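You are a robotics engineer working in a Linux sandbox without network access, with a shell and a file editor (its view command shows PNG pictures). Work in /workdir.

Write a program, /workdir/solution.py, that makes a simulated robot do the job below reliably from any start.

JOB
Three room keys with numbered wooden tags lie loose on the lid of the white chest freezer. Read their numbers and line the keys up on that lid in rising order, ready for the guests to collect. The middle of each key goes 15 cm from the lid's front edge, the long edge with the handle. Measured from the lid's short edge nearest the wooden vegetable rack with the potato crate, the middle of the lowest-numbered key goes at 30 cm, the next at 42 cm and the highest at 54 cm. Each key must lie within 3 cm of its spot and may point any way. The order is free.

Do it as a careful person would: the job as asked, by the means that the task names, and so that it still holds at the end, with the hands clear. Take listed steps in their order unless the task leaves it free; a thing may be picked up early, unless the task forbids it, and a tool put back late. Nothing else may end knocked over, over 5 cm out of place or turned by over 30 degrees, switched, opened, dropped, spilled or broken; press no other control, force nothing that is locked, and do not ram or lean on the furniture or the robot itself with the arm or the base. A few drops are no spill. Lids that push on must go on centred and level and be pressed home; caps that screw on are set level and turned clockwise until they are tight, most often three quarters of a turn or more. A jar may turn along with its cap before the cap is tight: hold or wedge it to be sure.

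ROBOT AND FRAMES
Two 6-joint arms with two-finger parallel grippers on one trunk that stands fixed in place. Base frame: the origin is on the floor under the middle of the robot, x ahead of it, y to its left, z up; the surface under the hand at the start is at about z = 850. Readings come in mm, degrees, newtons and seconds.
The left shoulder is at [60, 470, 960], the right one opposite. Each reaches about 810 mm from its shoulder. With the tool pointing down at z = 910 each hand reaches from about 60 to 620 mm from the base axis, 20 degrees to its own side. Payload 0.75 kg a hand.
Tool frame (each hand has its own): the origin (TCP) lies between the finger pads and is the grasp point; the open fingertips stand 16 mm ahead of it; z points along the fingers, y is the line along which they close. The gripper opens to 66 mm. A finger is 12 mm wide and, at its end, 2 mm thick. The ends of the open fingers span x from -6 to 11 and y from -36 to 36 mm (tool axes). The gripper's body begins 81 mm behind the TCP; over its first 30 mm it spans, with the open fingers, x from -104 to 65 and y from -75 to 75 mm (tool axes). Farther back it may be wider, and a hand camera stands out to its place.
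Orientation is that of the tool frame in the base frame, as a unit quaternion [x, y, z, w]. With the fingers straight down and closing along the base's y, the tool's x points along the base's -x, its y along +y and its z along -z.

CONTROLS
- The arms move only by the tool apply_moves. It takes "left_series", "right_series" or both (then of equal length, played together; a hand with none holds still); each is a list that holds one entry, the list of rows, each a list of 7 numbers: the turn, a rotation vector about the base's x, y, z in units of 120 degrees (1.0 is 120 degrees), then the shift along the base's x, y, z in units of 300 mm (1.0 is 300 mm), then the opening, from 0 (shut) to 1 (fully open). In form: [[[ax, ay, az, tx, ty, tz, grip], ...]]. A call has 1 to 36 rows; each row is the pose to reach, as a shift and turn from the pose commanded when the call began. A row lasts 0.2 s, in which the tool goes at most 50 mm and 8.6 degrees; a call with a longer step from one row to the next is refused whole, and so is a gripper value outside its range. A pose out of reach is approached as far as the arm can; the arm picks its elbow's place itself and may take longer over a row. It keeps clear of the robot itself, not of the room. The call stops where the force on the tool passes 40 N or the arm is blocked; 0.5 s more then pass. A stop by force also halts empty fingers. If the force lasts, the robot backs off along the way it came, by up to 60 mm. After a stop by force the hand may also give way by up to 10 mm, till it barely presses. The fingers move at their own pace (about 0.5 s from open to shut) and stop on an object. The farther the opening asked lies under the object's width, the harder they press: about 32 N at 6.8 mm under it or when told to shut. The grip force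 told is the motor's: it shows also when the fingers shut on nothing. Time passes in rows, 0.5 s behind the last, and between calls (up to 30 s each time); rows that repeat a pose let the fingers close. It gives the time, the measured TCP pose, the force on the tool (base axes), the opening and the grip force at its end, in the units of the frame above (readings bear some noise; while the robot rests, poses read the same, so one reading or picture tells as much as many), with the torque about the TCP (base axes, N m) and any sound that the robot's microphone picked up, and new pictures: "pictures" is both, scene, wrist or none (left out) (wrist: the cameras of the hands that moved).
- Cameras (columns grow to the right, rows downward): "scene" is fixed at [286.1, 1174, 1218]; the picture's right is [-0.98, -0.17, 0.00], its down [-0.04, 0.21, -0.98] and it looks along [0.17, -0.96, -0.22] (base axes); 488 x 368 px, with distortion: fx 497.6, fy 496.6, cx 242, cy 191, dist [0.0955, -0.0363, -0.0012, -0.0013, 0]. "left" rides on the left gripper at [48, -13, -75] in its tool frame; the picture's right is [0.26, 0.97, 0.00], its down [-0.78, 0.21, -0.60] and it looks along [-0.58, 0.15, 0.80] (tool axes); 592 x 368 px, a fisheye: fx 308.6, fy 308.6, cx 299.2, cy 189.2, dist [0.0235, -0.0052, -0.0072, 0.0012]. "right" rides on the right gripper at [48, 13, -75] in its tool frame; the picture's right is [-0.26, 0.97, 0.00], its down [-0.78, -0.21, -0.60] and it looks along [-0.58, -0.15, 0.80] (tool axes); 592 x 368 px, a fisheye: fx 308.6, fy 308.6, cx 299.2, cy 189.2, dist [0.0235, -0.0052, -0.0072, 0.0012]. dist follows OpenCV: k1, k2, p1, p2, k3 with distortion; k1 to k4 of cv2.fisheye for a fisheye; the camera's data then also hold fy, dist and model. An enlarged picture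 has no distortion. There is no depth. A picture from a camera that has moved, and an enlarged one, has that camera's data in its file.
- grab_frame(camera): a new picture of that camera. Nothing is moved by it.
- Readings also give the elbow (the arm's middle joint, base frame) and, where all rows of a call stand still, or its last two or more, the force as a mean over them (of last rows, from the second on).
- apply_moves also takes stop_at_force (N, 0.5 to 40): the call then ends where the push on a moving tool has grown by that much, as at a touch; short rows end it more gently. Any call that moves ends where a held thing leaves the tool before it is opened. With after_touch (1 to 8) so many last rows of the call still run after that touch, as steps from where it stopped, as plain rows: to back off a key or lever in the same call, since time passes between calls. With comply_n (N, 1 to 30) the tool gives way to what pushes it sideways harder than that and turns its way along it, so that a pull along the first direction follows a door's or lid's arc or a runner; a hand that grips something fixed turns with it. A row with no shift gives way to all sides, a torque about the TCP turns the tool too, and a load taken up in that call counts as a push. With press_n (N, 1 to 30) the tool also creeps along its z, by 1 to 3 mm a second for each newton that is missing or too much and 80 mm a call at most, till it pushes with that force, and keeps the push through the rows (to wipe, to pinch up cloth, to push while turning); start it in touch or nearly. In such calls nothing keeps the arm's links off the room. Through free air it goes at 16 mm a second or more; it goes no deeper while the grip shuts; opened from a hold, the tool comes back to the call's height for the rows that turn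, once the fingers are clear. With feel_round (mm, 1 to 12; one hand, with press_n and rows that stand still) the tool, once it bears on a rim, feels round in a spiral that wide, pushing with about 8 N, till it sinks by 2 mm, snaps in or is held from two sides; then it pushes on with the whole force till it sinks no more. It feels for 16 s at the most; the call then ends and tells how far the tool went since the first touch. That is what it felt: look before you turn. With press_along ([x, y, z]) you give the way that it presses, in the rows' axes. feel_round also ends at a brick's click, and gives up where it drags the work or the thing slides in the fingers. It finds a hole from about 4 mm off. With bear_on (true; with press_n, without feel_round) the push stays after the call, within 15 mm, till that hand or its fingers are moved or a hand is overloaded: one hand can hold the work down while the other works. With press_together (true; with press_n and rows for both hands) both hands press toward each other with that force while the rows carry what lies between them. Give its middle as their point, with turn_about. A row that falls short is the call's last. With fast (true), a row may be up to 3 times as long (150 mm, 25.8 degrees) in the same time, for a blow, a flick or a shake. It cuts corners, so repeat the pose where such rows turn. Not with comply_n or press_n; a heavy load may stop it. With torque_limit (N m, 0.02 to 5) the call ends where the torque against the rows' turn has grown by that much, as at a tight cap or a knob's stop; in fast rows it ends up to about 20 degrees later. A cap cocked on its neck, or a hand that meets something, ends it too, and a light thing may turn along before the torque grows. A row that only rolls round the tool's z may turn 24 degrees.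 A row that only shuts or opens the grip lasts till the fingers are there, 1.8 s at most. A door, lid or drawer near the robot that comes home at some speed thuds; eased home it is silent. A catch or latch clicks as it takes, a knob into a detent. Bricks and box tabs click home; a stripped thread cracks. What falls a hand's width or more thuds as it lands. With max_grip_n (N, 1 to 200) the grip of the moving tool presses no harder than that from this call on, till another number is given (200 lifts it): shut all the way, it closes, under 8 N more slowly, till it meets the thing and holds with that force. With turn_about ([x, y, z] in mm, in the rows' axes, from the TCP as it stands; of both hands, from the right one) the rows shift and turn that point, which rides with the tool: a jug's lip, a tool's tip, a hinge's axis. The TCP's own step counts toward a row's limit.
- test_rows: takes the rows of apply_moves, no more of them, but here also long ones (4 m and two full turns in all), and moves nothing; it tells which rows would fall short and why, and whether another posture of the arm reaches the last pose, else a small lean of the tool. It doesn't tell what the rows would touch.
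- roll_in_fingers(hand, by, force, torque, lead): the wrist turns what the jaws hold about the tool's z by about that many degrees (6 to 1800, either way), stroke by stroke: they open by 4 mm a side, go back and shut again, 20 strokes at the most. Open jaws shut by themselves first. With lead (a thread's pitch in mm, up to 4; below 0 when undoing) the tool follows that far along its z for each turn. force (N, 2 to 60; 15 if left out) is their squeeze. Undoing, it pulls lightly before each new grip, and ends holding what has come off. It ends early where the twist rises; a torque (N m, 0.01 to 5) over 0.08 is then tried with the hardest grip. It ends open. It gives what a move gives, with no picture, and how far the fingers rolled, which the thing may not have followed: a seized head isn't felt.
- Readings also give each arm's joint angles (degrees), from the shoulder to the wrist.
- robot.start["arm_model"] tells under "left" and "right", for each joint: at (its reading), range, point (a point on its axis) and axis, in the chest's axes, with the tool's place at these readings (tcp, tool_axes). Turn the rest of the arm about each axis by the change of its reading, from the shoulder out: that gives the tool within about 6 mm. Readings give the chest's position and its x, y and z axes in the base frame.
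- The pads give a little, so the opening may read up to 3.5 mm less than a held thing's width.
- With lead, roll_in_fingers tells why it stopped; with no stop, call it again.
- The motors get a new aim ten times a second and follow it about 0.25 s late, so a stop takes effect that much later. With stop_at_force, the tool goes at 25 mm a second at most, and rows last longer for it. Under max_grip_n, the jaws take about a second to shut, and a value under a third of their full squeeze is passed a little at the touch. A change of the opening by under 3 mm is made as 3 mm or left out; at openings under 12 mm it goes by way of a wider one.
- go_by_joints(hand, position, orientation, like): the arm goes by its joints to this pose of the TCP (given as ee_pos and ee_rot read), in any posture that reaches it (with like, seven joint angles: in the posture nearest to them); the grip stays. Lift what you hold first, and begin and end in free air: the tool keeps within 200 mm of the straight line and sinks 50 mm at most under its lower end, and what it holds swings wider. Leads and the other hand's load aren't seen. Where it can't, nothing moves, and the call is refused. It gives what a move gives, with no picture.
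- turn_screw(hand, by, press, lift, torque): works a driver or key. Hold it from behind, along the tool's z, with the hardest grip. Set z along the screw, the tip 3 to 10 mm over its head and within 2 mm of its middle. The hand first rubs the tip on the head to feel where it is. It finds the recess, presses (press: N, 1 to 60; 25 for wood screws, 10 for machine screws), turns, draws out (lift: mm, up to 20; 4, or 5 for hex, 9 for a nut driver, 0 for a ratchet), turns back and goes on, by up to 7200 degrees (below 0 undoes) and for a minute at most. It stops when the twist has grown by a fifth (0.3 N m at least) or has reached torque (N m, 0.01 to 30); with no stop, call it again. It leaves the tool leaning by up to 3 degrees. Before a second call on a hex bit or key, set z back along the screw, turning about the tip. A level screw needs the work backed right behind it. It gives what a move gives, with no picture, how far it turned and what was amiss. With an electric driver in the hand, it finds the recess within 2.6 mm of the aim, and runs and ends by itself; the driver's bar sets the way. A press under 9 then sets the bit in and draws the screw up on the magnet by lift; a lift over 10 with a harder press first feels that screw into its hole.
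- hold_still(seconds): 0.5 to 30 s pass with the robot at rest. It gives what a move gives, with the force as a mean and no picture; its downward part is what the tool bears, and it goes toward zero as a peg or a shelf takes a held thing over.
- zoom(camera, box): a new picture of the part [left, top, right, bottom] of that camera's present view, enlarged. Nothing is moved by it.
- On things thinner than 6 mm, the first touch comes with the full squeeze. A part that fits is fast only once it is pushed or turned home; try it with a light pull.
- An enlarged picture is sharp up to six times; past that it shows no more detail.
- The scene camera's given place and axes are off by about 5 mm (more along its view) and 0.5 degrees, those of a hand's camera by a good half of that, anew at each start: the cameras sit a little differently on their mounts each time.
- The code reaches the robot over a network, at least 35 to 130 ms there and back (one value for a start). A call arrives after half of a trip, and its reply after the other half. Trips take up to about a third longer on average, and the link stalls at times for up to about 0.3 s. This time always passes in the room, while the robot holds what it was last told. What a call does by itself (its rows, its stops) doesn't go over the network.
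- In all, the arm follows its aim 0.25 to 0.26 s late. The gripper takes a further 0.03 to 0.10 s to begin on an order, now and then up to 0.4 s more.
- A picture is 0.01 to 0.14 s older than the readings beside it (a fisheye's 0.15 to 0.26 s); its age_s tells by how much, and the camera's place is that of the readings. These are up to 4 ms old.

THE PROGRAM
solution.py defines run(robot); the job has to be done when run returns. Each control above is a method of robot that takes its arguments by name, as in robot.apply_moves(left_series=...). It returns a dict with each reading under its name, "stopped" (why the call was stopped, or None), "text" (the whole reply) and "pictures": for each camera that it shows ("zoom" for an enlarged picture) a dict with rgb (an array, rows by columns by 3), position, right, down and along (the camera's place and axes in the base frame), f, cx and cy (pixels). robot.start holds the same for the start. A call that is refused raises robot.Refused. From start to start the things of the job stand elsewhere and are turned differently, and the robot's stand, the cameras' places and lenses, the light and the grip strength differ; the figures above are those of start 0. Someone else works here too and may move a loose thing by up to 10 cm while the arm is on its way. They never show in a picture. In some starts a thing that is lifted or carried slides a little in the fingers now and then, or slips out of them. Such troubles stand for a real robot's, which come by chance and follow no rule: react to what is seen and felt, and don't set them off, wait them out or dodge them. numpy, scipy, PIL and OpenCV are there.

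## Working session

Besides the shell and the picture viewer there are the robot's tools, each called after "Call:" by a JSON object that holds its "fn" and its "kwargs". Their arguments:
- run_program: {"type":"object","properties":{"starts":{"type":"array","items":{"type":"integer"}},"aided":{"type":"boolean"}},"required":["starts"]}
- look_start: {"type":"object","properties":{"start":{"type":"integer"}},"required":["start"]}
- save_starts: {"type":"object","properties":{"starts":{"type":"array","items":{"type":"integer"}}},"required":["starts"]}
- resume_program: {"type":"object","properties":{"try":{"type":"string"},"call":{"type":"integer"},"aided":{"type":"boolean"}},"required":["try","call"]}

Start 0 reads:
time: 0.0
left_ee_pos: [374.8, 276.4, 1080.9]
left_ee_rot: [0.0, 1.0, 0.003, -0.005]
left_force: [-1.2, -0.2, 0.2]
left_torque: [-0.03, -0.06, 0.02]
left_finger_gap: 65.9
left_finger_force: 0.1
left_joint angles: [31.6, 2.6, 0.0, 82.9, 0.0, 95.2, 31.5]
left_elbow: [121.9, 431.8, 1257.0]
right_ee_pos: [339.8, -97.9, 1007.5]
right_ee_rot: [-0.001, 1.0, -0.006, -0.004]
right_force: [0.0, 0.9, 0.0]
right_torque: [-0.01, -0.02, -0.02]
right_finger_gap: 65.9
right_finger_force: 0.1
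right_joint angles: [53.1, 22.2, 0.0, 69.4, -0.1, 89.3, 53.0]
right_elbow: [160.8, -335.0, 1215.0]
chest position: [0.1, 0.2, 959.9]
chest axes: [[1.0, 0.0004, 0.0], [-0.0004, 1.0, 0.0], [0.0, 0.0, 1.0]]
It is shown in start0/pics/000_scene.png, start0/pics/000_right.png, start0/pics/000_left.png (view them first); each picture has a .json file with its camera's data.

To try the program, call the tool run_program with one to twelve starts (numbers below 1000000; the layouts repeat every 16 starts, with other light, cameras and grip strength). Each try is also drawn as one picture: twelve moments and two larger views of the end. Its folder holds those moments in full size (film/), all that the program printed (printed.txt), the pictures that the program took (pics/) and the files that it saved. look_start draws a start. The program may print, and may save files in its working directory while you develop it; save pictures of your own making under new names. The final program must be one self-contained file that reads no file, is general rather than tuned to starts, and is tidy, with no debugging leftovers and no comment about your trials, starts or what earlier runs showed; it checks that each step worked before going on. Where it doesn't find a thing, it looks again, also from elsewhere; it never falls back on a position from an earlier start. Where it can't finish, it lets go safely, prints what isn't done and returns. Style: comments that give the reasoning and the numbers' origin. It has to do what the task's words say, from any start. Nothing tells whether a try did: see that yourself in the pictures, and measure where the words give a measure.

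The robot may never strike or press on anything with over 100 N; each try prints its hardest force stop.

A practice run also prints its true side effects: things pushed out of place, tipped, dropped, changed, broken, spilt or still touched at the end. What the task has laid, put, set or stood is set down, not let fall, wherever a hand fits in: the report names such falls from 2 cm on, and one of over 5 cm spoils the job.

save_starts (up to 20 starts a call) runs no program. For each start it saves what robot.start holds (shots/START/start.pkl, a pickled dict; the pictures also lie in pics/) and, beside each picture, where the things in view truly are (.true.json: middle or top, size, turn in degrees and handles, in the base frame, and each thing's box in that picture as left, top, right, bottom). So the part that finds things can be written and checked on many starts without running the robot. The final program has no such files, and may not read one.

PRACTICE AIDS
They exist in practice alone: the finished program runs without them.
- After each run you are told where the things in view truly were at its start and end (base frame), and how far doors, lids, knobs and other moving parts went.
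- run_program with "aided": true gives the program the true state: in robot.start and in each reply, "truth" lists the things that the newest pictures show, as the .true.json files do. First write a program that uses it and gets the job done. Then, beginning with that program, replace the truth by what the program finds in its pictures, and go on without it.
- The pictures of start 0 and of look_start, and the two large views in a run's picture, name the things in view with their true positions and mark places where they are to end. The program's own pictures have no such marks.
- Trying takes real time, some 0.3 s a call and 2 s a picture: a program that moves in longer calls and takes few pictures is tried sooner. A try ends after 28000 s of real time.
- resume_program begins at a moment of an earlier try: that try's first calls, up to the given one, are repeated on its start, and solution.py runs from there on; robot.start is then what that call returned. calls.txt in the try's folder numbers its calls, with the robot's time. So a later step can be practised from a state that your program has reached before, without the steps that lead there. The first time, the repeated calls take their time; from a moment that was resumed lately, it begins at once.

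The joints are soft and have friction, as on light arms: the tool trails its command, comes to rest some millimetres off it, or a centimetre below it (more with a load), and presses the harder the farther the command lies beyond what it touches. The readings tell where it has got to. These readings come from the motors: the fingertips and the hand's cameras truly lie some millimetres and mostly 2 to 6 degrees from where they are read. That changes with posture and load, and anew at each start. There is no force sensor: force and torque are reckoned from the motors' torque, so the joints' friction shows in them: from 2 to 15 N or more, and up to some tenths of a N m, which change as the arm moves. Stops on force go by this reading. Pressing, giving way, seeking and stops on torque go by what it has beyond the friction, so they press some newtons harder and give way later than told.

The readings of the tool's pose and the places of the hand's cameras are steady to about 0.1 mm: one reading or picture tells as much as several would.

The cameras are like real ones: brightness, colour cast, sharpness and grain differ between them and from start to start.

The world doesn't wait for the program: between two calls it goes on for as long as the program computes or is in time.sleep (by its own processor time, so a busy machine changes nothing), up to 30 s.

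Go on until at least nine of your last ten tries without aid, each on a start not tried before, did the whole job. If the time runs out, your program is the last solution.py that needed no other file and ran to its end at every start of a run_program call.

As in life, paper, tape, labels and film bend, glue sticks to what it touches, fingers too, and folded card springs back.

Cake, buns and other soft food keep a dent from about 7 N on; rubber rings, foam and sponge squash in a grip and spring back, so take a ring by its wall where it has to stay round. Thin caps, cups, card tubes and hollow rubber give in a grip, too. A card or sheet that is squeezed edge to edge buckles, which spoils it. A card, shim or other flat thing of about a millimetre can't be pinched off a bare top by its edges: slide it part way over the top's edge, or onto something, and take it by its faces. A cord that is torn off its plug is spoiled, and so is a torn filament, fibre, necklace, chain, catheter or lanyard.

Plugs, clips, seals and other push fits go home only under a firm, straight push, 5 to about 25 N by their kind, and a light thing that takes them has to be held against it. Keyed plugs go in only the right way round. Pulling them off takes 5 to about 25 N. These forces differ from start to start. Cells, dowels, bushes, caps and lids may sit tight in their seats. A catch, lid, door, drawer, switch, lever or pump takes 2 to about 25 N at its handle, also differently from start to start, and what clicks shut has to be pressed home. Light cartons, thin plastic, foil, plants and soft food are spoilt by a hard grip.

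```bash
cd /workdir; ls -laR . | head -50; for f in start0/pics/*.json; do echo $f; cat $f; echo; done
```

```text
.:
total 16
drwxr-xr-x  4 agent agent 4096 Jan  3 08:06 .
drwxr-xr-x 22 root  root  4096 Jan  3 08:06 ..
drwxr-xr-x  2 agent agent 4096 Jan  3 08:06 pics
drwxr-xr-x  3 agent agent 4096 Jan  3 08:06 start0

./pics:
total 8
drwxr-xr-x 2 agent agent 4096 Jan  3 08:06 .
drwxr-xr-x 4 agent agent 4096 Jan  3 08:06 ..

./start0:
total 12
drwxr-xr-x 3 agent agent 4096 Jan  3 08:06 .
drwxr-xr-x 4 agent agent 4096 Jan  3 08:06 ..
drwxr-xr-x 2 agent agent 4096 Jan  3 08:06 pics

./start0/pics:
total 812
drwxr-xr-x 2 agent agent   4096 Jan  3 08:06 .
drwxr-xr-x 3 agent agent   4096 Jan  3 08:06 ..
-rw-r--r-- 1 agent agent    273 Jan  1  1970 000_left.json
-rw-r--r-- 1 agent agent 247203 Jan  1  1970 000_left.png
-rw-r--r-- 1 agent agent    274 Jan  1  1970 000_right.json
-rw-r--r-- 1 agent agent 302275 Jan  1  1970 000_right.png
-rw-r--r-- 1 agent agent    277 Jan  1  1970 000_scene.json
-rw-r--r-- 1 agent agent 257110 Jan  1  1970 000_scene.png
start0/pics/000_left.json
{"position": [327.3, 263.8, 1157.0], "right": [-0.2574, 0.9663, 0.0084], "down": [0.7815, 0.2031, 0.5899], "along": [0.5683, 0.1585, -0.8074], "f": 308.6, "cx": 299.2, "cy": 189.2, "fy": 308.6, "dist": [0.0235, -0.0052, -0.0072, 0.0012], "model": "fisheye", "age_s": 0.212}
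start0/pics/000_right.json
{"position": [290.5, -83.9, 1082.2], "right": [0.2526, 0.9675, -0.014], "down": [0.7807, -0.1952, 0.5937], "along": [0.5717, -0.1609, -0.8045], "f": 308.6, "cx": 299.2, "cy": 189.2, "fy": 308.6, "dist": [0.0235, -0.0052, -0.0072, 0.0012], "model": "fisheye", "age_s": 0.219}
start0/pics/000_scene.json
{"position": [286.1, 1174.0, 1218.0], "right": [-0.9846, -0.1746, 0.0], "down": [-0.0377, 0.2127, -0.9764], "along": [0.1705, -0.9614, -0.216], "f": 497.6, "cx": 242.0, "cy": 191.0, "fy": 496.6, "dist": [0.0955, -0.0363, -0.0012, -0.0013, 0], "model": "radial", "age_s": 0.091}
```

View /workdir/start0/pics/000_scene.png

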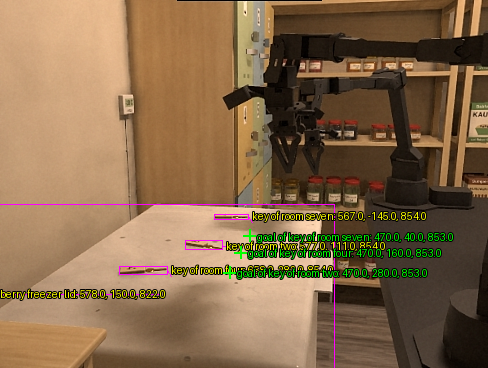

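View /workdir/start0/pics/000_right.png

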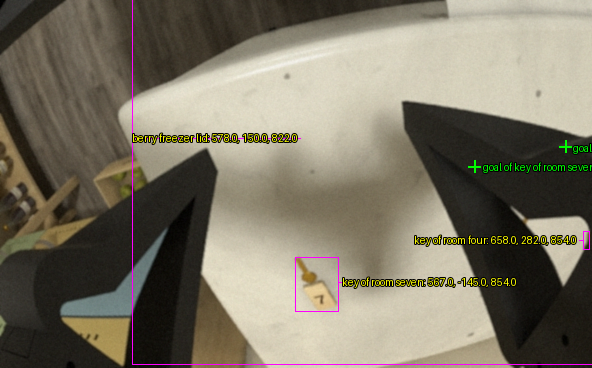

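View /workdir/start0/pics/000_left.png

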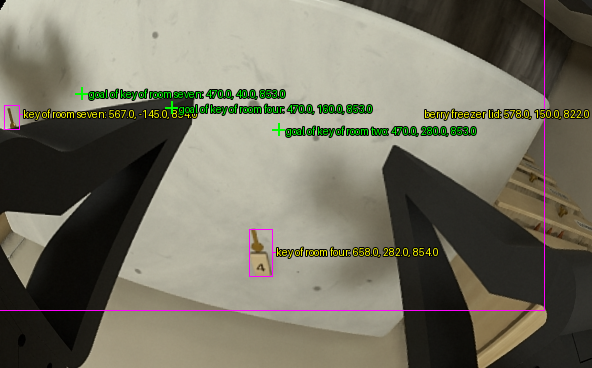

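Call:
{"fn": "save_starts", "kwargs": {"starts": [0,1,2,3,4,5,6,7,8,9,10,11,12,13,14,15]}}

```text
shots/0: start.pkl, pics/000_scene.true.json, pics/000_right.true.json, pics/000_left.true.json
shots/1: start.pkl, pics/000_scene.true.json, pics/000_right.true.json, pics/000_left.true.json
shots/2: start.pkl, pics/000_scene.true.json, pics/000_right.true.json, pics/000_left.true.json
shots/3: start.pkl, pics/000_scene.true.json, pics/000_right.true.json, pics/000_left.true.json
shots/4: start.pkl, pics/000_scene.true.json, pics/000_right.true.json, pics/000_left.true.json
shots/5: start.pkl, pics/000_scene.true.json, pics/000_right.true.json, pics/000_left.true.json
shots/6: start.pkl, pics/000_scene.true.json, pics/000_right.true.json, pics/000_left.true.json
shots/7: start.pkl, pics/000_scene.true.json, pics/000_right.true.json, pics/000_left.true.json
shots/8: start.pkl, pics/000_scene.true.json, pics/000_right.true.json, pics/000_left.true.json
shots/9: start.pkl, pics/000_scene.true.json, pics/000_right.true.json, pics/000_left.true.json
shots/10: start.pkl, pics/000_scene.true.json, pics/000_right.true.json, pics/000_left.true.json
shots/11: start.pkl, pics/000_scene.true.json, pics/000_right.true.json, pics/000_left.true.json
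shots/12: start.pkl, pics/000_scene.true.json, pics/000_right.true.json, pics/000_left.true.json
shots/13: start.pkl, pics/000_scene.true.json, pics/000_right.true.json, pics/000_left.true.json
shots/14: start.pkl, pics/000_scene.true.json, pics/000_right.true.json, pics/000_left.true.json
shots/15: start.pkl, pics/000_scene.true.json, pics/000_right.true.json, pics/000_left.true.json
```

Call:
{"fn": "look_start", "kwargs": {"start": 1}}

```text
time: 0.0
left_ee_pos: [440.3, 383.0, 1066.3]
left_ee_rot: [0.0, 1.0, 0.001, -0.007]
left_force: [0.2, -0.5, -0.1]
left_torque: [0.03, -0.01, 0.0]
left_finger_gap: 66.0
left_finger_force: 0.1
left_joint angles: [12.8, 6.6, 0.0, 80.5, 0.1, 93.7, 12.8]
left_elbow: [151.1, 449.0, 1251.1]
right_ee_pos: [352.0, -34.7, 1006.6]
right_ee_rot: [-0.003, 1.0, -0.006, -0.004]
right_force: [0.9, 0.2, 0.7]
right_torque: [-0.03, 0.02, -0.01]
right_finger_gap: 66.0
right_finger_force: 0.1
right_joint angles: [56.1, 37.7, 0.0, 43.6, 0.1, 99.6, 55.8]
right_elbow: [189.0, -279.0, 1161.0]
chest position: [-0.2, 0.1, 960.0]
chest axes: [[1.0, 0.0004, 0.0], [-0.0004, 1.0, 0.0], [0.0, 0.0, 1.0]]
pictures: runs/002_start1/pics/000_scene.png, runs/002_start1/pics/000_right.png, runs/002_start1/pics/000_left.png
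```

```bash
cd /workdir; for f in shots/0/pics/*.true.json; do echo $f; cat $f; echo; done; python3 -c "
import pickle
d=pickle.load(open('shots/0/start.pkl','rb'))
for k,v in d.items():
    if k=='pictures':
        for c,p in v.items(): print(c,{a:(b if a!='rgb' else b.shape) for a,b in p.items()})
    else: print(k,repr(v))
"; nproc; free -g; python3 -c "import cv2,scipy,numpy,PIL,sys;print(cv2.__version__,scipy.__version__,numpy.__version__,PIL.__version__,sys.version)"; pip list 2>/dev/null; fc-list | head -50
```

```text
shots/0/pics/000_left.true.json
{"time_s": 0.0, "things": [{"name": "key of room two", "centre": [577.0, 111.0, 854.0], "size": [26.0, 92.0, 8.0], "yaw": 75.0, "tilt": 0, "foot_top_z": [850.0, 858.0]}, {"name": "berry freezer lid", "centre": [578.0, 150.0, 822.0], "handles": [[286.0, 150.0, 815.0]], "moves": "turns", "axis": [0.0, 1.0, 0.0], "pivot": [846.0, 150.0, 797.0], "now": -0.0, "shut_open": [0.0, 80.0], "box": [-47, -81, 544, 310]}, {"name": "key of room four", "centre": [658.0, 282.0, 854.0], "size": [26.0, 92.0, 8.0], "yaw": 110.0, "tilt": 0, "foot_top_z": [850.0, 858.0], "box": [249, 229, 272, 276]}, {"name": "key of room seven", "centre": [567.0, -145.0, 854.0], "size": [26.0, 92.0, 8.0], "yaw": 100.0, "tilt": 0, "foot_top_z": [850.0, 858.0], "box": [4, 105, 19, 129]}]}
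shots/0/pics/000_right.true.json
{"time_s": 0.0, "things": [{"name": "key of room two", "centre": [577.0, 111.0, 854.0], "size": [26.0, 92.0, 8.0], "yaw": 75.0, "tilt": 0, "foot_top_z": [850.0, 858.0]}, {"name": "berry freezer lid", "centre": [578.0, 150.0, 822.0], "handles": [[286.0, 150.0, 815.0]], "moves": "turns", "axis": [0.0, 1.0, 0.0], "pivot": [846.0, 150.0, 797.0], "now": -0.0, "shut_open": [0.0, 80.0], "box": [132, -84, 640, 364]}, {"name": "key of room four", "centre": [658.0, 282.0, 854.0], "size": [26.0, 92.0, 8.0], "yaw": 110.0, "tilt": 0, "foot_top_z": [850.0, 858.0], "box": [583, 231, 589, 249]}, {"name": "key of room seven", "centre": [567.0, -145.0, 854.0], "size": [26.0, 92.0, 8.0], "yaw": 100.0, "tilt": 0, "foot_top_z": [850.0, 858.0], "box": [295, 257, 338, 311]}]}
shots/0/pics/000_scene.true.json
{"time_s": 0.0, "things": [{"name": "key of room two", "centre": [577.0, 111.0, 854.0], "size": [26.0, 92.0, 8.0], "yaw": 75.0, "tilt": 0, "foot_top_z": [850.0, 858.0], "box": [185, 240, 222, 249]}, {"name": "berry freezer lid", "centre": [578.0, 150.0, 822.0], "handles": [[286.0, 150.0, 815.0]], "moves": "turns", "axis": [0.0, 1.0, 0.0], "pivot": [846.0, 150.0, 797.0], "now": -0.0, "shut_open": [0.0, 80.0], "box": [-13, 204, 334, 385]}, {"name": "key of room four", "centre": [658.0, 282.0, 854.0], "size": [26.0, 92.0, 8.0], "yaw": 110.0, "tilt": 0, "foot_top_z": [850.0, 858.0], "box": [119, 266, 167, 274]}, {"name": "key of room seven", "centre": [567.0, -145.0, 854.0], "size": [26.0, 92.0, 8.0], "yaw": 100.0, "tilt": 0, "foot_top_z": [850.0, 858.0], "box": [214, 214, 248, 219]}]}
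stopped None
text 'time: 0.0\nleft_ee_pos: [374.8, 276.4, 1080.9]\nleft_ee_rot: [0.0, 1.0, 0.003, -0.005]\nleft_force: [-1.2, -0.2, 0.2]\nleft_torque: [-0.03, -0.06, 0.02]\nleft_finger_gap: 65.9\nleft_finger_force: 0.1\nleft_joint angles: [31.6, 2.6, 0.0, 82.9, 0.0, 95.2, 31.5]\nleft_elbow: [121.9, 431.8, 1257.0]\nright_ee_pos: [339.8, -97.9, 1007.5]\nright_ee_rot: [-0.001, 1.0, -0.006, -0.004]\nright_force: [0.0, 0.9, 0.0]\nright_torque: [-0.01, -0.02, -0.02]\nright_finger_gap: 65.9\nright_finger_force: 0.1\nright_joint angles: [53.1, 22.2, 0.0, 69.4, -0.1, 89.3, 53.0]\nright_elbow: [160.8, -335.0, 1215.0]\nchest position: [0.1, 0.2, 959.9]\nchest axes: [[1.0, 0.0004, 0.0], [-0.0004, 1.0, 0.0], [0.0, 0.0, 1.0]]'
time 0.0
left_ee_pos [374.8, 276.4, 1080.9]
left_ee_rot [0.0, 1.0, 0.003, -0.005]
left_force [-1.2, -0.2, 0.2]
left_torque [-0.03, -0.06, 0.02]
left_finger_gap 65.9
left_finger_force 0.1
left_joint angles [31.6, 2.6, 0.0, 82.9, 0.0, 95.2, 31.5]
left_elbow [121.9, 431.8, 1257.0]
right_ee_pos [339.8, -97.9, 1007.5]
right_ee_rot [-0.001, 1.0, -0.006, -0.004]
right_force [0.0, 0.9, 0.0]
right_torque [-0.01, -0.02, -0.02]
right_finger_gap 65.9
right_finger_force 0.1
right_joint angles [53.1, 22.2, 0.0, 69.4, -0.1, 89.3, 53.0]
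right_elbow [160.8, -335.0, 1215.0]
chest position [0.1, 0.2, 959.9]
chest axes [[1.0, 0.0004, 0.0], [-0.0004, 1.0, 0.0], [0.0, 0.0, 1.0]]
scene {'position': array([ 286.1, 1174. , 1218. ]), 'right': array([-0.9846, -0.1746,  0.    ]), 'down': array([-0.0377,  0.2127, -0.9764]), 'along': array([ 0.1705, -0.9614, -0.216 ]), 'f': 497.6, 'cx': 242.0, 'cy': 191.0, 'fy': 496.6, 'dist': array([ 0.0955, -0.0363, -0.0012, -0.0013,  0.    ]), 'model': 'radial', 'age_s': 0.091, 'rgb': (368, 488, 3)}
right {'position': array([ 290.5,  -83.9, 1082.2]), 'right': array([ 0.2526,  0.9675, -0.014 ]), 'down': array([ 0.7807, -0.1952,  0.5937]), 'along': array([ 0.5717, -0.1609, -0.8045]), 'f': 308.6, 'cx': 299.2, 'cy': 189.2, 'fy': 308.6, 'dist': array([ 0.0235, -0.0052, -0.0072,  0.0012]), 'model': 'fisheye', 'age_s': 0.219, 'rgb': (368, 592, 3)}
left {'position': array([ 327.3,  263.8, 1157. ]), 'right': array([-0.2574,  0.9663,  0.0084]), 'down': array([0.7815, 0.2031, 0.5899]), 'along': array([ 0.5683,  0.1585, -0.8074]), 'f': 308.6, 'cx': 299.2, 'cy': 189.2, 'fy': 308.6, 'dist': array([ 0.0235, -0.0052, -0.0072,  0.0012]), 'model': 'fisheye', 'age_s': 0.212, 'rgb': (368, 592, 3)}
arm_model {'left': {'at': [31.59, 2.57, 0.0, 82.89, 0.03, 95.23, 31.52], 'range': [[-175.0, 175.0], [-104.0, 70.0], [0.0, 0.0], [2.0, 178.0], [-175.0, 175.0], [-105.0, 126.0], [-175.0, 175.0]], 'point': [[60.0, 470.0, -48.0], [60.0, 470.0, 0.0], [60.0, 470.0, 0.0], [122.1, 431.8, 297.0], [292.0, 327.3, 312.9], [376.9, 275.1, 320.8], [375.8, 275.7, 216.0]], 'axis': [[0.0, 0.0, -1.0], [0.5238, 0.8518, 0.0], [0.0, 0.0, 0.0], [0.5238, 0.8518, 0.0], [-0.8491, 0.5222, -0.0792], [0.5239, 0.8518, -0.0005], [0.0105, -0.0058, 0.9999]], 'slides': [False, False, False, False, False, False, False], 'tcp': [374.9, 276.3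, 121.0], 'tool_axes': [[-1.0, 0.0005, 0.0097], [0.0006, 1.0, 0.0058], [-0.0097, 0.0058, -0.9999]]}, 'right': {'at': [53.11, 22.17, 0.0, 69.38, -0.11, 89.29, 52.99], 'range': [[-175.0, 175.0], [-104.0, 70.0], [0.0, 0.0], [2.0, 178.0], [-175.0, 175.0], [-105.0, 126.0], [-175.0, 175.0]], 'point': [[60.0, -470.0, -48.1], [60.0, -470.0, 0.0], [60.0, -470.0, 0.0], [161.1, -335.3, 255.3], [281.1, -175.4, 249.9], [341.1, -95.5, 247.2], [340.3, -96.8, 142.5]], 'axis': [[0.0, 0.0, 1.0], [-0.7998, 0.6003, 0.0], [0.0, 0.0, 0.0], [-0.7998, 0.6003, 0.0], [0.6001, 0.7995, -0.027], [-0.7998, 0.6002, -0.002], [-0.0072, -0.0129, -0.9999]], 'slides': [False, False, False, False, False, False, False], 'tcp': [339.7, -98.1, 47.5], 'tool_axes': [[-1.0, -0.0012, 0.0065], [-0.0013, 0.9999, -0.0129], [-0.0064, -0.0129, -0.9999]]}}
2
               total        used        free      shared  buff/cache   available
Mem:               3           0           3           0           0           3
Swap:              0           0           0
4.12.0 1.16.1 2.3.5 12.3.0 3.13.15 (main, Aug  5 2026, 12:25:43) [GCC 15.3.0]bash: fc-list: command not found
```

View /workdir/runs/002_start1/pics/000_scene.png

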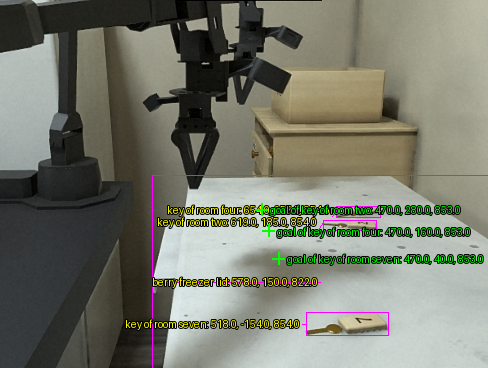

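```bash
cd /workdir; mkdir -p dev; cat > dev/survey.py <<'E'
import pickle,json,numpy as np,cv2,sys
ims={c:[] for c in ('scene','left','right')}
for s in range(16):
    d=pickle.load(open(f'shots/{s}/start.pkl','rb'))
    th={}
    for c in ims:
        for t in json.load(open(f'shots/{s}/pics/000_{c}.true.json'))['things']: th[t['name']]=t
        im=d['pictures'][c]['rgb'].copy()
        cv2.putText(im,str(s),(5,25),0,0.9,(255,0,0),2)
        p=np.zeros((400,640,3),np.uint8); h,w=im.shape[:2]; p[:min(h,400),:min(w,640)]=im[:400,:640]
        ims[c].append(p if c!='scene' else p[:,:520])
    p=d['pictures']['scene']
    print(s,'L',d['left_ee_pos'],'R',d['right_ee_pos'],'chest',d['chest position'],d['chest axes'][0],'scene',p['position'],p['along'],p['f'],p['rgb'].shape, d['pictures']['left']['f'],d['pictures']['left']['rgb'].shape)
    for n,t in th.items(): print('    ',n,t['centre'],t.get('size'),t.get('yaw'),t.get('handles'),t.get('axis'),t.get('pivot'))
for c in ims:
    for k in range(2):
        L=ims[c][8*k:8*k+8]+[np.zeros_like(ims[c][0])]
        m=np.vstack([np.hstack(L[i*3:i*3+3]) for i in range(3)])
        cv2.imwrite(f'dev/m_{c}{k}.png',m[...,::-1])
E
python3 dev/survey.py
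```

```text
0 L [374.8, 276.4, 1080.9] R [339.8, -97.9, 1007.5] chest [0.1, 0.2, 959.9] [1.0, 0.0004, 0.0] scene [ 286.1 1174.  1218. ] [ 0.1705 -0.9614 -0.216 ] 497.6 (368, 488, 3) 308.6 (368, 592, 3)
     key of room two [577.0, 111.0, 854.0] [26.0, 92.0, 8.0] 75.0 None None None
     berry freezer lid [578.0, 150.0, 822.0] None None [[286.0, 150.0, 815.0]] [0.0, 1.0, 0.0] [846.0, 150.0, 797.0]
     key of room four [658.0, 282.0, 854.0] [26.0, 92.0, 8.0] 110.0 None None None
     key of room seven [567.0, -145.0, 854.0] [26.0, 92.0, 8.0] 100.0 None None None
1 L [440.3, 383.0, 1066.3] R [352.0, -34.7, 1006.6] chest [-0.2, 0.1, 960.0] [1.0, 0.0004, 0.0] scene [ 368.8 -643.3 1149.5] [ 0.0651  0.9611 -0.2683] 497.6 (368, 488, 3) 308.6 (368, 592, 3)
     key of room two [619.0, 185.0, 854.0] [26.0, 92.0, 8.0] 75.0 None None None
     berry freezer lid [578.0, 150.0, 822.0] None None [[286.0, 150.0, 815.0]] [0.0, 1.0, 0.0] [846.0, 150.0, 797.0]
     key of room four [654.0, 255.0, 854.0] [26.0, 92.0, 8.0] 110.0 None None None
     key of room seven [518.0, -154.0, 854.0] [26.0, 92.0, 8.0] 100.0 None None None
2 L [331.5, 255.2, 1119.5] R [379.7, -644.7, 1027.0] chest [-0.0, -0.1, 959.9] [1.0, 0.0004, 0.0] scene [  133.  -1046.8  1228.7] [ 0.2908  0.9286 -0.2305] 497.6 (368, 488, 3) 308.6 (368, 592, 3)
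     key of room two [562.0, 40.0, 854.0] [26.0, 92.0, 8.0] 75.0 None None None
     berry freezer lid [578.0, 150.0, 822.0] None None [[286.0, 150.0, 815.0]] [0.0, 1.0, 0.0] [846.0, 150.0, 797.0]
     key of room four [582.0, 297.0, 854.0] [26.0, 92.0, 8.0] 110.0 None None None
     key of room seven [434.0, -61.0, 854.0] [26.0, 92.0, 8.0] 100.0 None None None
     food locker turn catch four [593.0, -664.0, 1025.0] None None [[579.0, -662.0, 1025.0]] [1.0, 0.0, 0.0] [610.0, -662.0, 1025.0]
     food locker door four [602.0, -550.0, 1026.0] None None [[568.0, -600.0, 970.0]] [0.0, 0.0, -1.0] [597.0, -405.0, 850.0]
     food locker door five [602.0, -850.0, 1026.0] None None [[568.0, -900.0, 970.0]] [0.0, 0.0, -1.0] [597.0, -705.0, 850.0]
     food locker turn catch seven [593.0, -664.0, 675.0] None None [[579.0, -662.0, 675.0]] [1.0, 0.0, 0.0] [610.0, -662.0, 675.0]
     food locker door one [602.0, -550.0, 1376.0] None None [[568.0, -600.0, 1320.0]] [0.0, 0.0, -1.0] [597.0, -405.0, 1200.0]
     food locker door seven [602.0, -550.0, 676.0] None None [[568.0, -600.0, 620.0]] [0.0, 0.0, -1.0] [597.0, -405.0, 500.0]
3 L [362.5, 286.8, 1069.1] R [352.5, -32.4, 1006.3] chest [-0.1, 0.0, 960.0] [1.0, 0.0004, 0.0] scene [ 762.9  826.3 1121. ] [-0.4507 -0.8681 -0.2079] 497.6 (368, 488, 3) 308.6 (368, 592, 3)
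     key of room two [564.0, 97.0, 854.0] [26.0, 92.0, 8.0] 75.0 None None None
     berry freezer lid [578.0, 200.0, 822.0] None None [[286.0, 200.0, 815.0]] [0.0, 1.0, 0.0] [846.0, 200.0, 797.0]
     key of room four [537.0, 380.0, 854.0] [26.0, 92.0, 8.0] 110.0 None None None
     key of room seven [444.0, -17.0, 854.0] [26.0, 92.0, 8.0] 100.0 None None None
4 L [363.3, 207.7, 1031.7] R [283.4, -63.2, 1062.9] chest [0.1, 0.1, 959.8] [1.0, 0.0004, 0.0] scene [ 323.1 -626.6 1282.4] [ 0.2028  0.9008 -0.3839] 497.6 (368, 488, 3) 308.6 (368, 592, 3)
     key of room two [525.0, 155.0, 854.0] [26.0, 92.0, 8.0] 75.0 None None None
     berry freezer lid [578.0, 150.0, 822.0] None None [[286.0, 150.0, 815.0]] [0.0, 1.0, 0.0] [846.0, 150.0, 797.0]
     key of room four [677.0, 164.0, 854.0] [26.0, 92.0, 8.0] 110.0 None None None
     key of room seven [664.0, -97.0, 854.0] [26.0, 92.0, 8.0] 100.0 None None None
5 L [325.8, 262.7, 1075.4] R [342.0, -91.4, 1008.4] chest [-0.0, 0.0, 959.9] [1.0, 0.0, 0.0] scene [ 362.6  788.8 1221.2] [ 0.0625 -0.9484 -0.311 ] 497.6 (368, 488, 3) 308.6 (368, 592, 3)
     key of room two [630.0, 57.0, 854.0] [26.0, 92.0, 8.0] 75.0 None None None
     berry freezer lid [578.0, 150.0, 822.0] None None [[286.0, 150.0, 815.0]] [0.0, 1.0, 0.0] [846.0, 150.0, 797.0]
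     key of room four [561.0, 132.0, 854.0] [26.0, 92.0, 8.0] 110.0 None None None
     key of room seven [571.0, -71.0, 854.0] [26.0, 92.0, 8.0] 100.0 None None None
6 L [345.9, 236.2, 1069.9] R [286.1, -49.7, 1066.4] chest [-0.2, 0.0, 960.2] [1.0, 0.0004, 0.0] scene [ 291.5 -691.6 1246.4] [ 0.2443  0.9109 -0.3326] 497.6 (368, 488, 3) 308.6 (368, 592, 3)
     key of room two [653.0, 118.0, 854.0] [26.0, 92.0, 8.0] 75.0 None None None
     berry freezer lid [578.0, 100.0, 822.0] None None [[286.0, 100.0, 815.0]] [0.0, 1.0, 0.0] [846.0, 100.0, 797.0]
     key of room four [589.0, 212.0, 854.0] [26.0, 92.0, 8.0] 110.0 None None None
     key of room seven [658.0, -151.0, 854.0] [26.0, 92.0, 8.0] 100.0 None None None
7 L [379.0, 322.7, 1082.8] R [288.9, -25.3, 1036.8] chest [0.0, 0.0, 960.0] [1.0, 0.0, 0.0] scene [ 394.6 -685.1 1180.4] [ 0.0901  0.958  -0.2723] 497.6 (368, 488, 3) 308.6 (368, 592, 3)
     key of room two [432.0, 178.0, 854.0] [26.0, 92.0, 8.0] 75.0 None None None
     berry freezer lid [578.0, 150.0, 822.0] None None [[286.0, 150.0, 815.0]] [0.0, 1.0, 0.0] [846.0, 150.0, 797.0]
     key of room four [620.0, 175.0, 854.0] [26.0, 92.0, 8.0] 110.0 None None None
     key of room seven [624.0, -120.0, 854.0] [26.0, 92.0, 8.0] 100.0 None None None
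8 L [392.8, 283.3, 1071.5] R [285.0, -53.9, 1050.1] chest [0.1, -0.0, 959.9] [1.0, 0.0, 0.0] scene [ 564.1  837.7 1265.2] [-0.1994 -0.8872 -0.4162] 497.6 (368, 488, 3) 308.6 (368, 592, 3)
     key of room two [595.0, 109.0, 854.0] [26.0, 92.0, 8.0] 75.0 None None None
     berry freezer lid [578.0, 200.0, 822.0] None None [[286.0, 200.0, 815.0]] [0.0, 1.0, 0.0] [846.0, 200.0, 797.0]
     key of room four [589.0, 322.0, 854.0] [26.0, 92.0, 8.0] 110.0 None None None
     key of room seven [586.0, -54.0, 854.0] [26.0, 92.0, 8.0] 100.0 None None None
9 L [439.0, 338.1, 1038.0] R [346.5, -71.9, 1006.8] chest [-0.0, 0.1, 960.0] [1.0, 0.0, 0.0] scene [ 197.7  861.6 1154.6] [ 0.2994 -0.9236 -0.2392] 497.6 (368, 488, 3) 308.6 (368, 592, 3)
     key of room two [477.0, 73.0, 854.0] [26.0, 92.0, 8.0] 75.0 None None None
     berry freezer lid [578.0, 150.0, 822.0] None None [[286.0, 150.0, 815.0]] [0.0, 1.0, 0.0] [846.0, 150.0, 797.0]
     key of room four [544.0, 336.0, 854.0] [26.0, 92.0, 8.0] 110.0 None None None
     key of room seven [589.0, -56.0, 854.0] [26.0, 92.0, 8.0] 100.0 None None None
10 L [306.5, 178.2, 1075.0] R [344.3, -82.4, 1007.2] chest [0.2, 0.1, 959.9] [1.0, 0.0004, 0.0] scene [ 732.1  783.6 1140.6] [-0.3849 -0.8966 -0.2191] 497.6 (368, 488, 3) 308.6 (368, 592, 3)
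     key of room two [458.0, 87.0, 854.0] [26.0, 92.0, 8.0] 75.0 None None None
     berry freezer lid [578.0, 150.0, 822.0] None None [[286.0, 150.0, 815.0]] [0.0, 1.0, 0.0] [846.0, 150.0, 797.0]
     key of room four [662.0, 194.0, 854.0] [26.0, 92.0, 8.0] 110.0 None None None
     key of room seven [626.0, -64.0, 854.0] [26.0, 92.0, 8.0] 100.0 None None None
11 L [379.7, 284.1, 1081.0] R [288.0, -36.5, 1070.2] chest [-0.1, -0.1, 960.1] [1.0, 0.0, 0.0] scene [ 132.4 -586.7 1129.4] [ 0.3503  0.9061 -0.2371] 497.6 (368, 488, 3) 308.6 (368, 592, 3)
     key of room two [494.0, 152.0, 854.0] [26.0, 92.0, 8.0] 75.0 None None None
     berry freezer lid [578.0, 100.0, 822.0] None None [[286.0, 100.0, 815.0]] [0.0, 1.0, 0.0] [846.0, 100.0, 797.0]
     key of room four [440.0, 247.0, 854.0] [26.0, 92.0, 8.0] 110.0 None None None
     key of room seven [422.0, -139.0, 854.0] [26.0, 92.0, 8.0] 100.0 None None None
12 L [408.1, 371.7, 1096.1] R [289.4, 16.4, 1006.5] chest [-0.0, -0.1, 960.0] [1.0, 0.0, 0.0] scene [ 672.   851.5 1183.6] [-0.3411 -0.8882 -0.3078] 497.6 (368, 488, 3) 308.6 (368, 592, 3)
     key of room two [552.0, 205.0, 854.0] [26.0, 92.0, 8.0] 75.0 None None None
     berry freezer lid [578.0, 200.0, 822.0] None None [[286.0, 200.0, 815.0]] [0.0, 1.0, 0.0] [846.0, 200.0, 797.0]
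     key of room four [585.0, 347.0, 854.0] [26.0, 92.0, 8.0] 110.0 None None None
     key of room seven [423.0, 7.0, 854.0] [26.0, 92.0, 8.0] 100.0 None None None
13 L [321.7, 268.1, 1127.5] R [284.4, -58.0, 1073.0] chest [0.1, -0.1, 960.0] [1.0, 0.0004, 0.0] scene [ 494.5  817.9 1135.6] [-0.1034 -0.9742 -0.2006] 497.6 (368, 488, 3) 308.6 (368, 592, 3)
     key of room two [640.0, 63.0, 854.0] [26.0, 92.0, 8.0] 75.0 None None None
     berry freezer lid [578.0, 150.0, 822.0] None None [[286.0, 150.0, 815.0]] [0.0, 1.0, 0.0] [846.0, 150.0, 797.0]
     key of room four [543.0, 188.0, 854.0] [26.0, 92.0, 8.0] 110.0 None None None
     key of room seven [552.0, -75.0, 854.0] [26.0, 92.0, 8.0] 100.0 None None None
14 L [299.8, 188.7, 1109.2] R [280.0, -75.4, 1073.4] chest [0.0, -0.2, 960.0] [1.0, 0.0, 0.0] scene [ 373.6  849.6 1234.7] [ 0.1405 -0.9267 -0.3487] 482.3 (368, 488, 3) 308.6 (368, 592, 3)
     key of room two [535.0, 89.0, 854.0] [26.0, 92.0, 8.0] 75.0 None None None
     berry freezer lid [578.0, 150.0, 822.0] None None [[286.0, 150.0, 815.0]] [0.0, 1.0, 0.0] [846.0, 150.0, 797.0]
     key of room four [663.0, 313.0, 854.0] [26.0, 92.0, 8.0] 110.0 None None None
     key of room seven [513.0, -107.0, 854.0] [26.0, 92.0, 8.0] 100.0 None None None
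15 L [299.9, 189.2, 1106.7] R [284.2, -58.8, 1059.3] chest [-0.1, 0.2, 959.9] [1.0, 0.0004, 0.0] scene [  71.4  615.4 1207.6] [ 0.5864 -0.7618 -0.2753] 497.6 (368, 488, 3) 308.6 (368, 592, 3)
     key of room two [637.0, 102.0, 854.0] [26.0, 92.0, 8.0] 75.0 None None None
     berry freezer lid [628.0, 100.0, 822.0] None None [[336.0, 100.0, 815.0]] [0.0, 1.0, 0.0] [896.0, 100.0, 797.0]
     key of room four [698.0, 202.0, 854.0] [26.0, 92.0, 8.0] 110.0 None None None
     key of room seven [615.0, -172.0, 854.0] [26.0, 92.0, 8.0] 100.0 None None None
```

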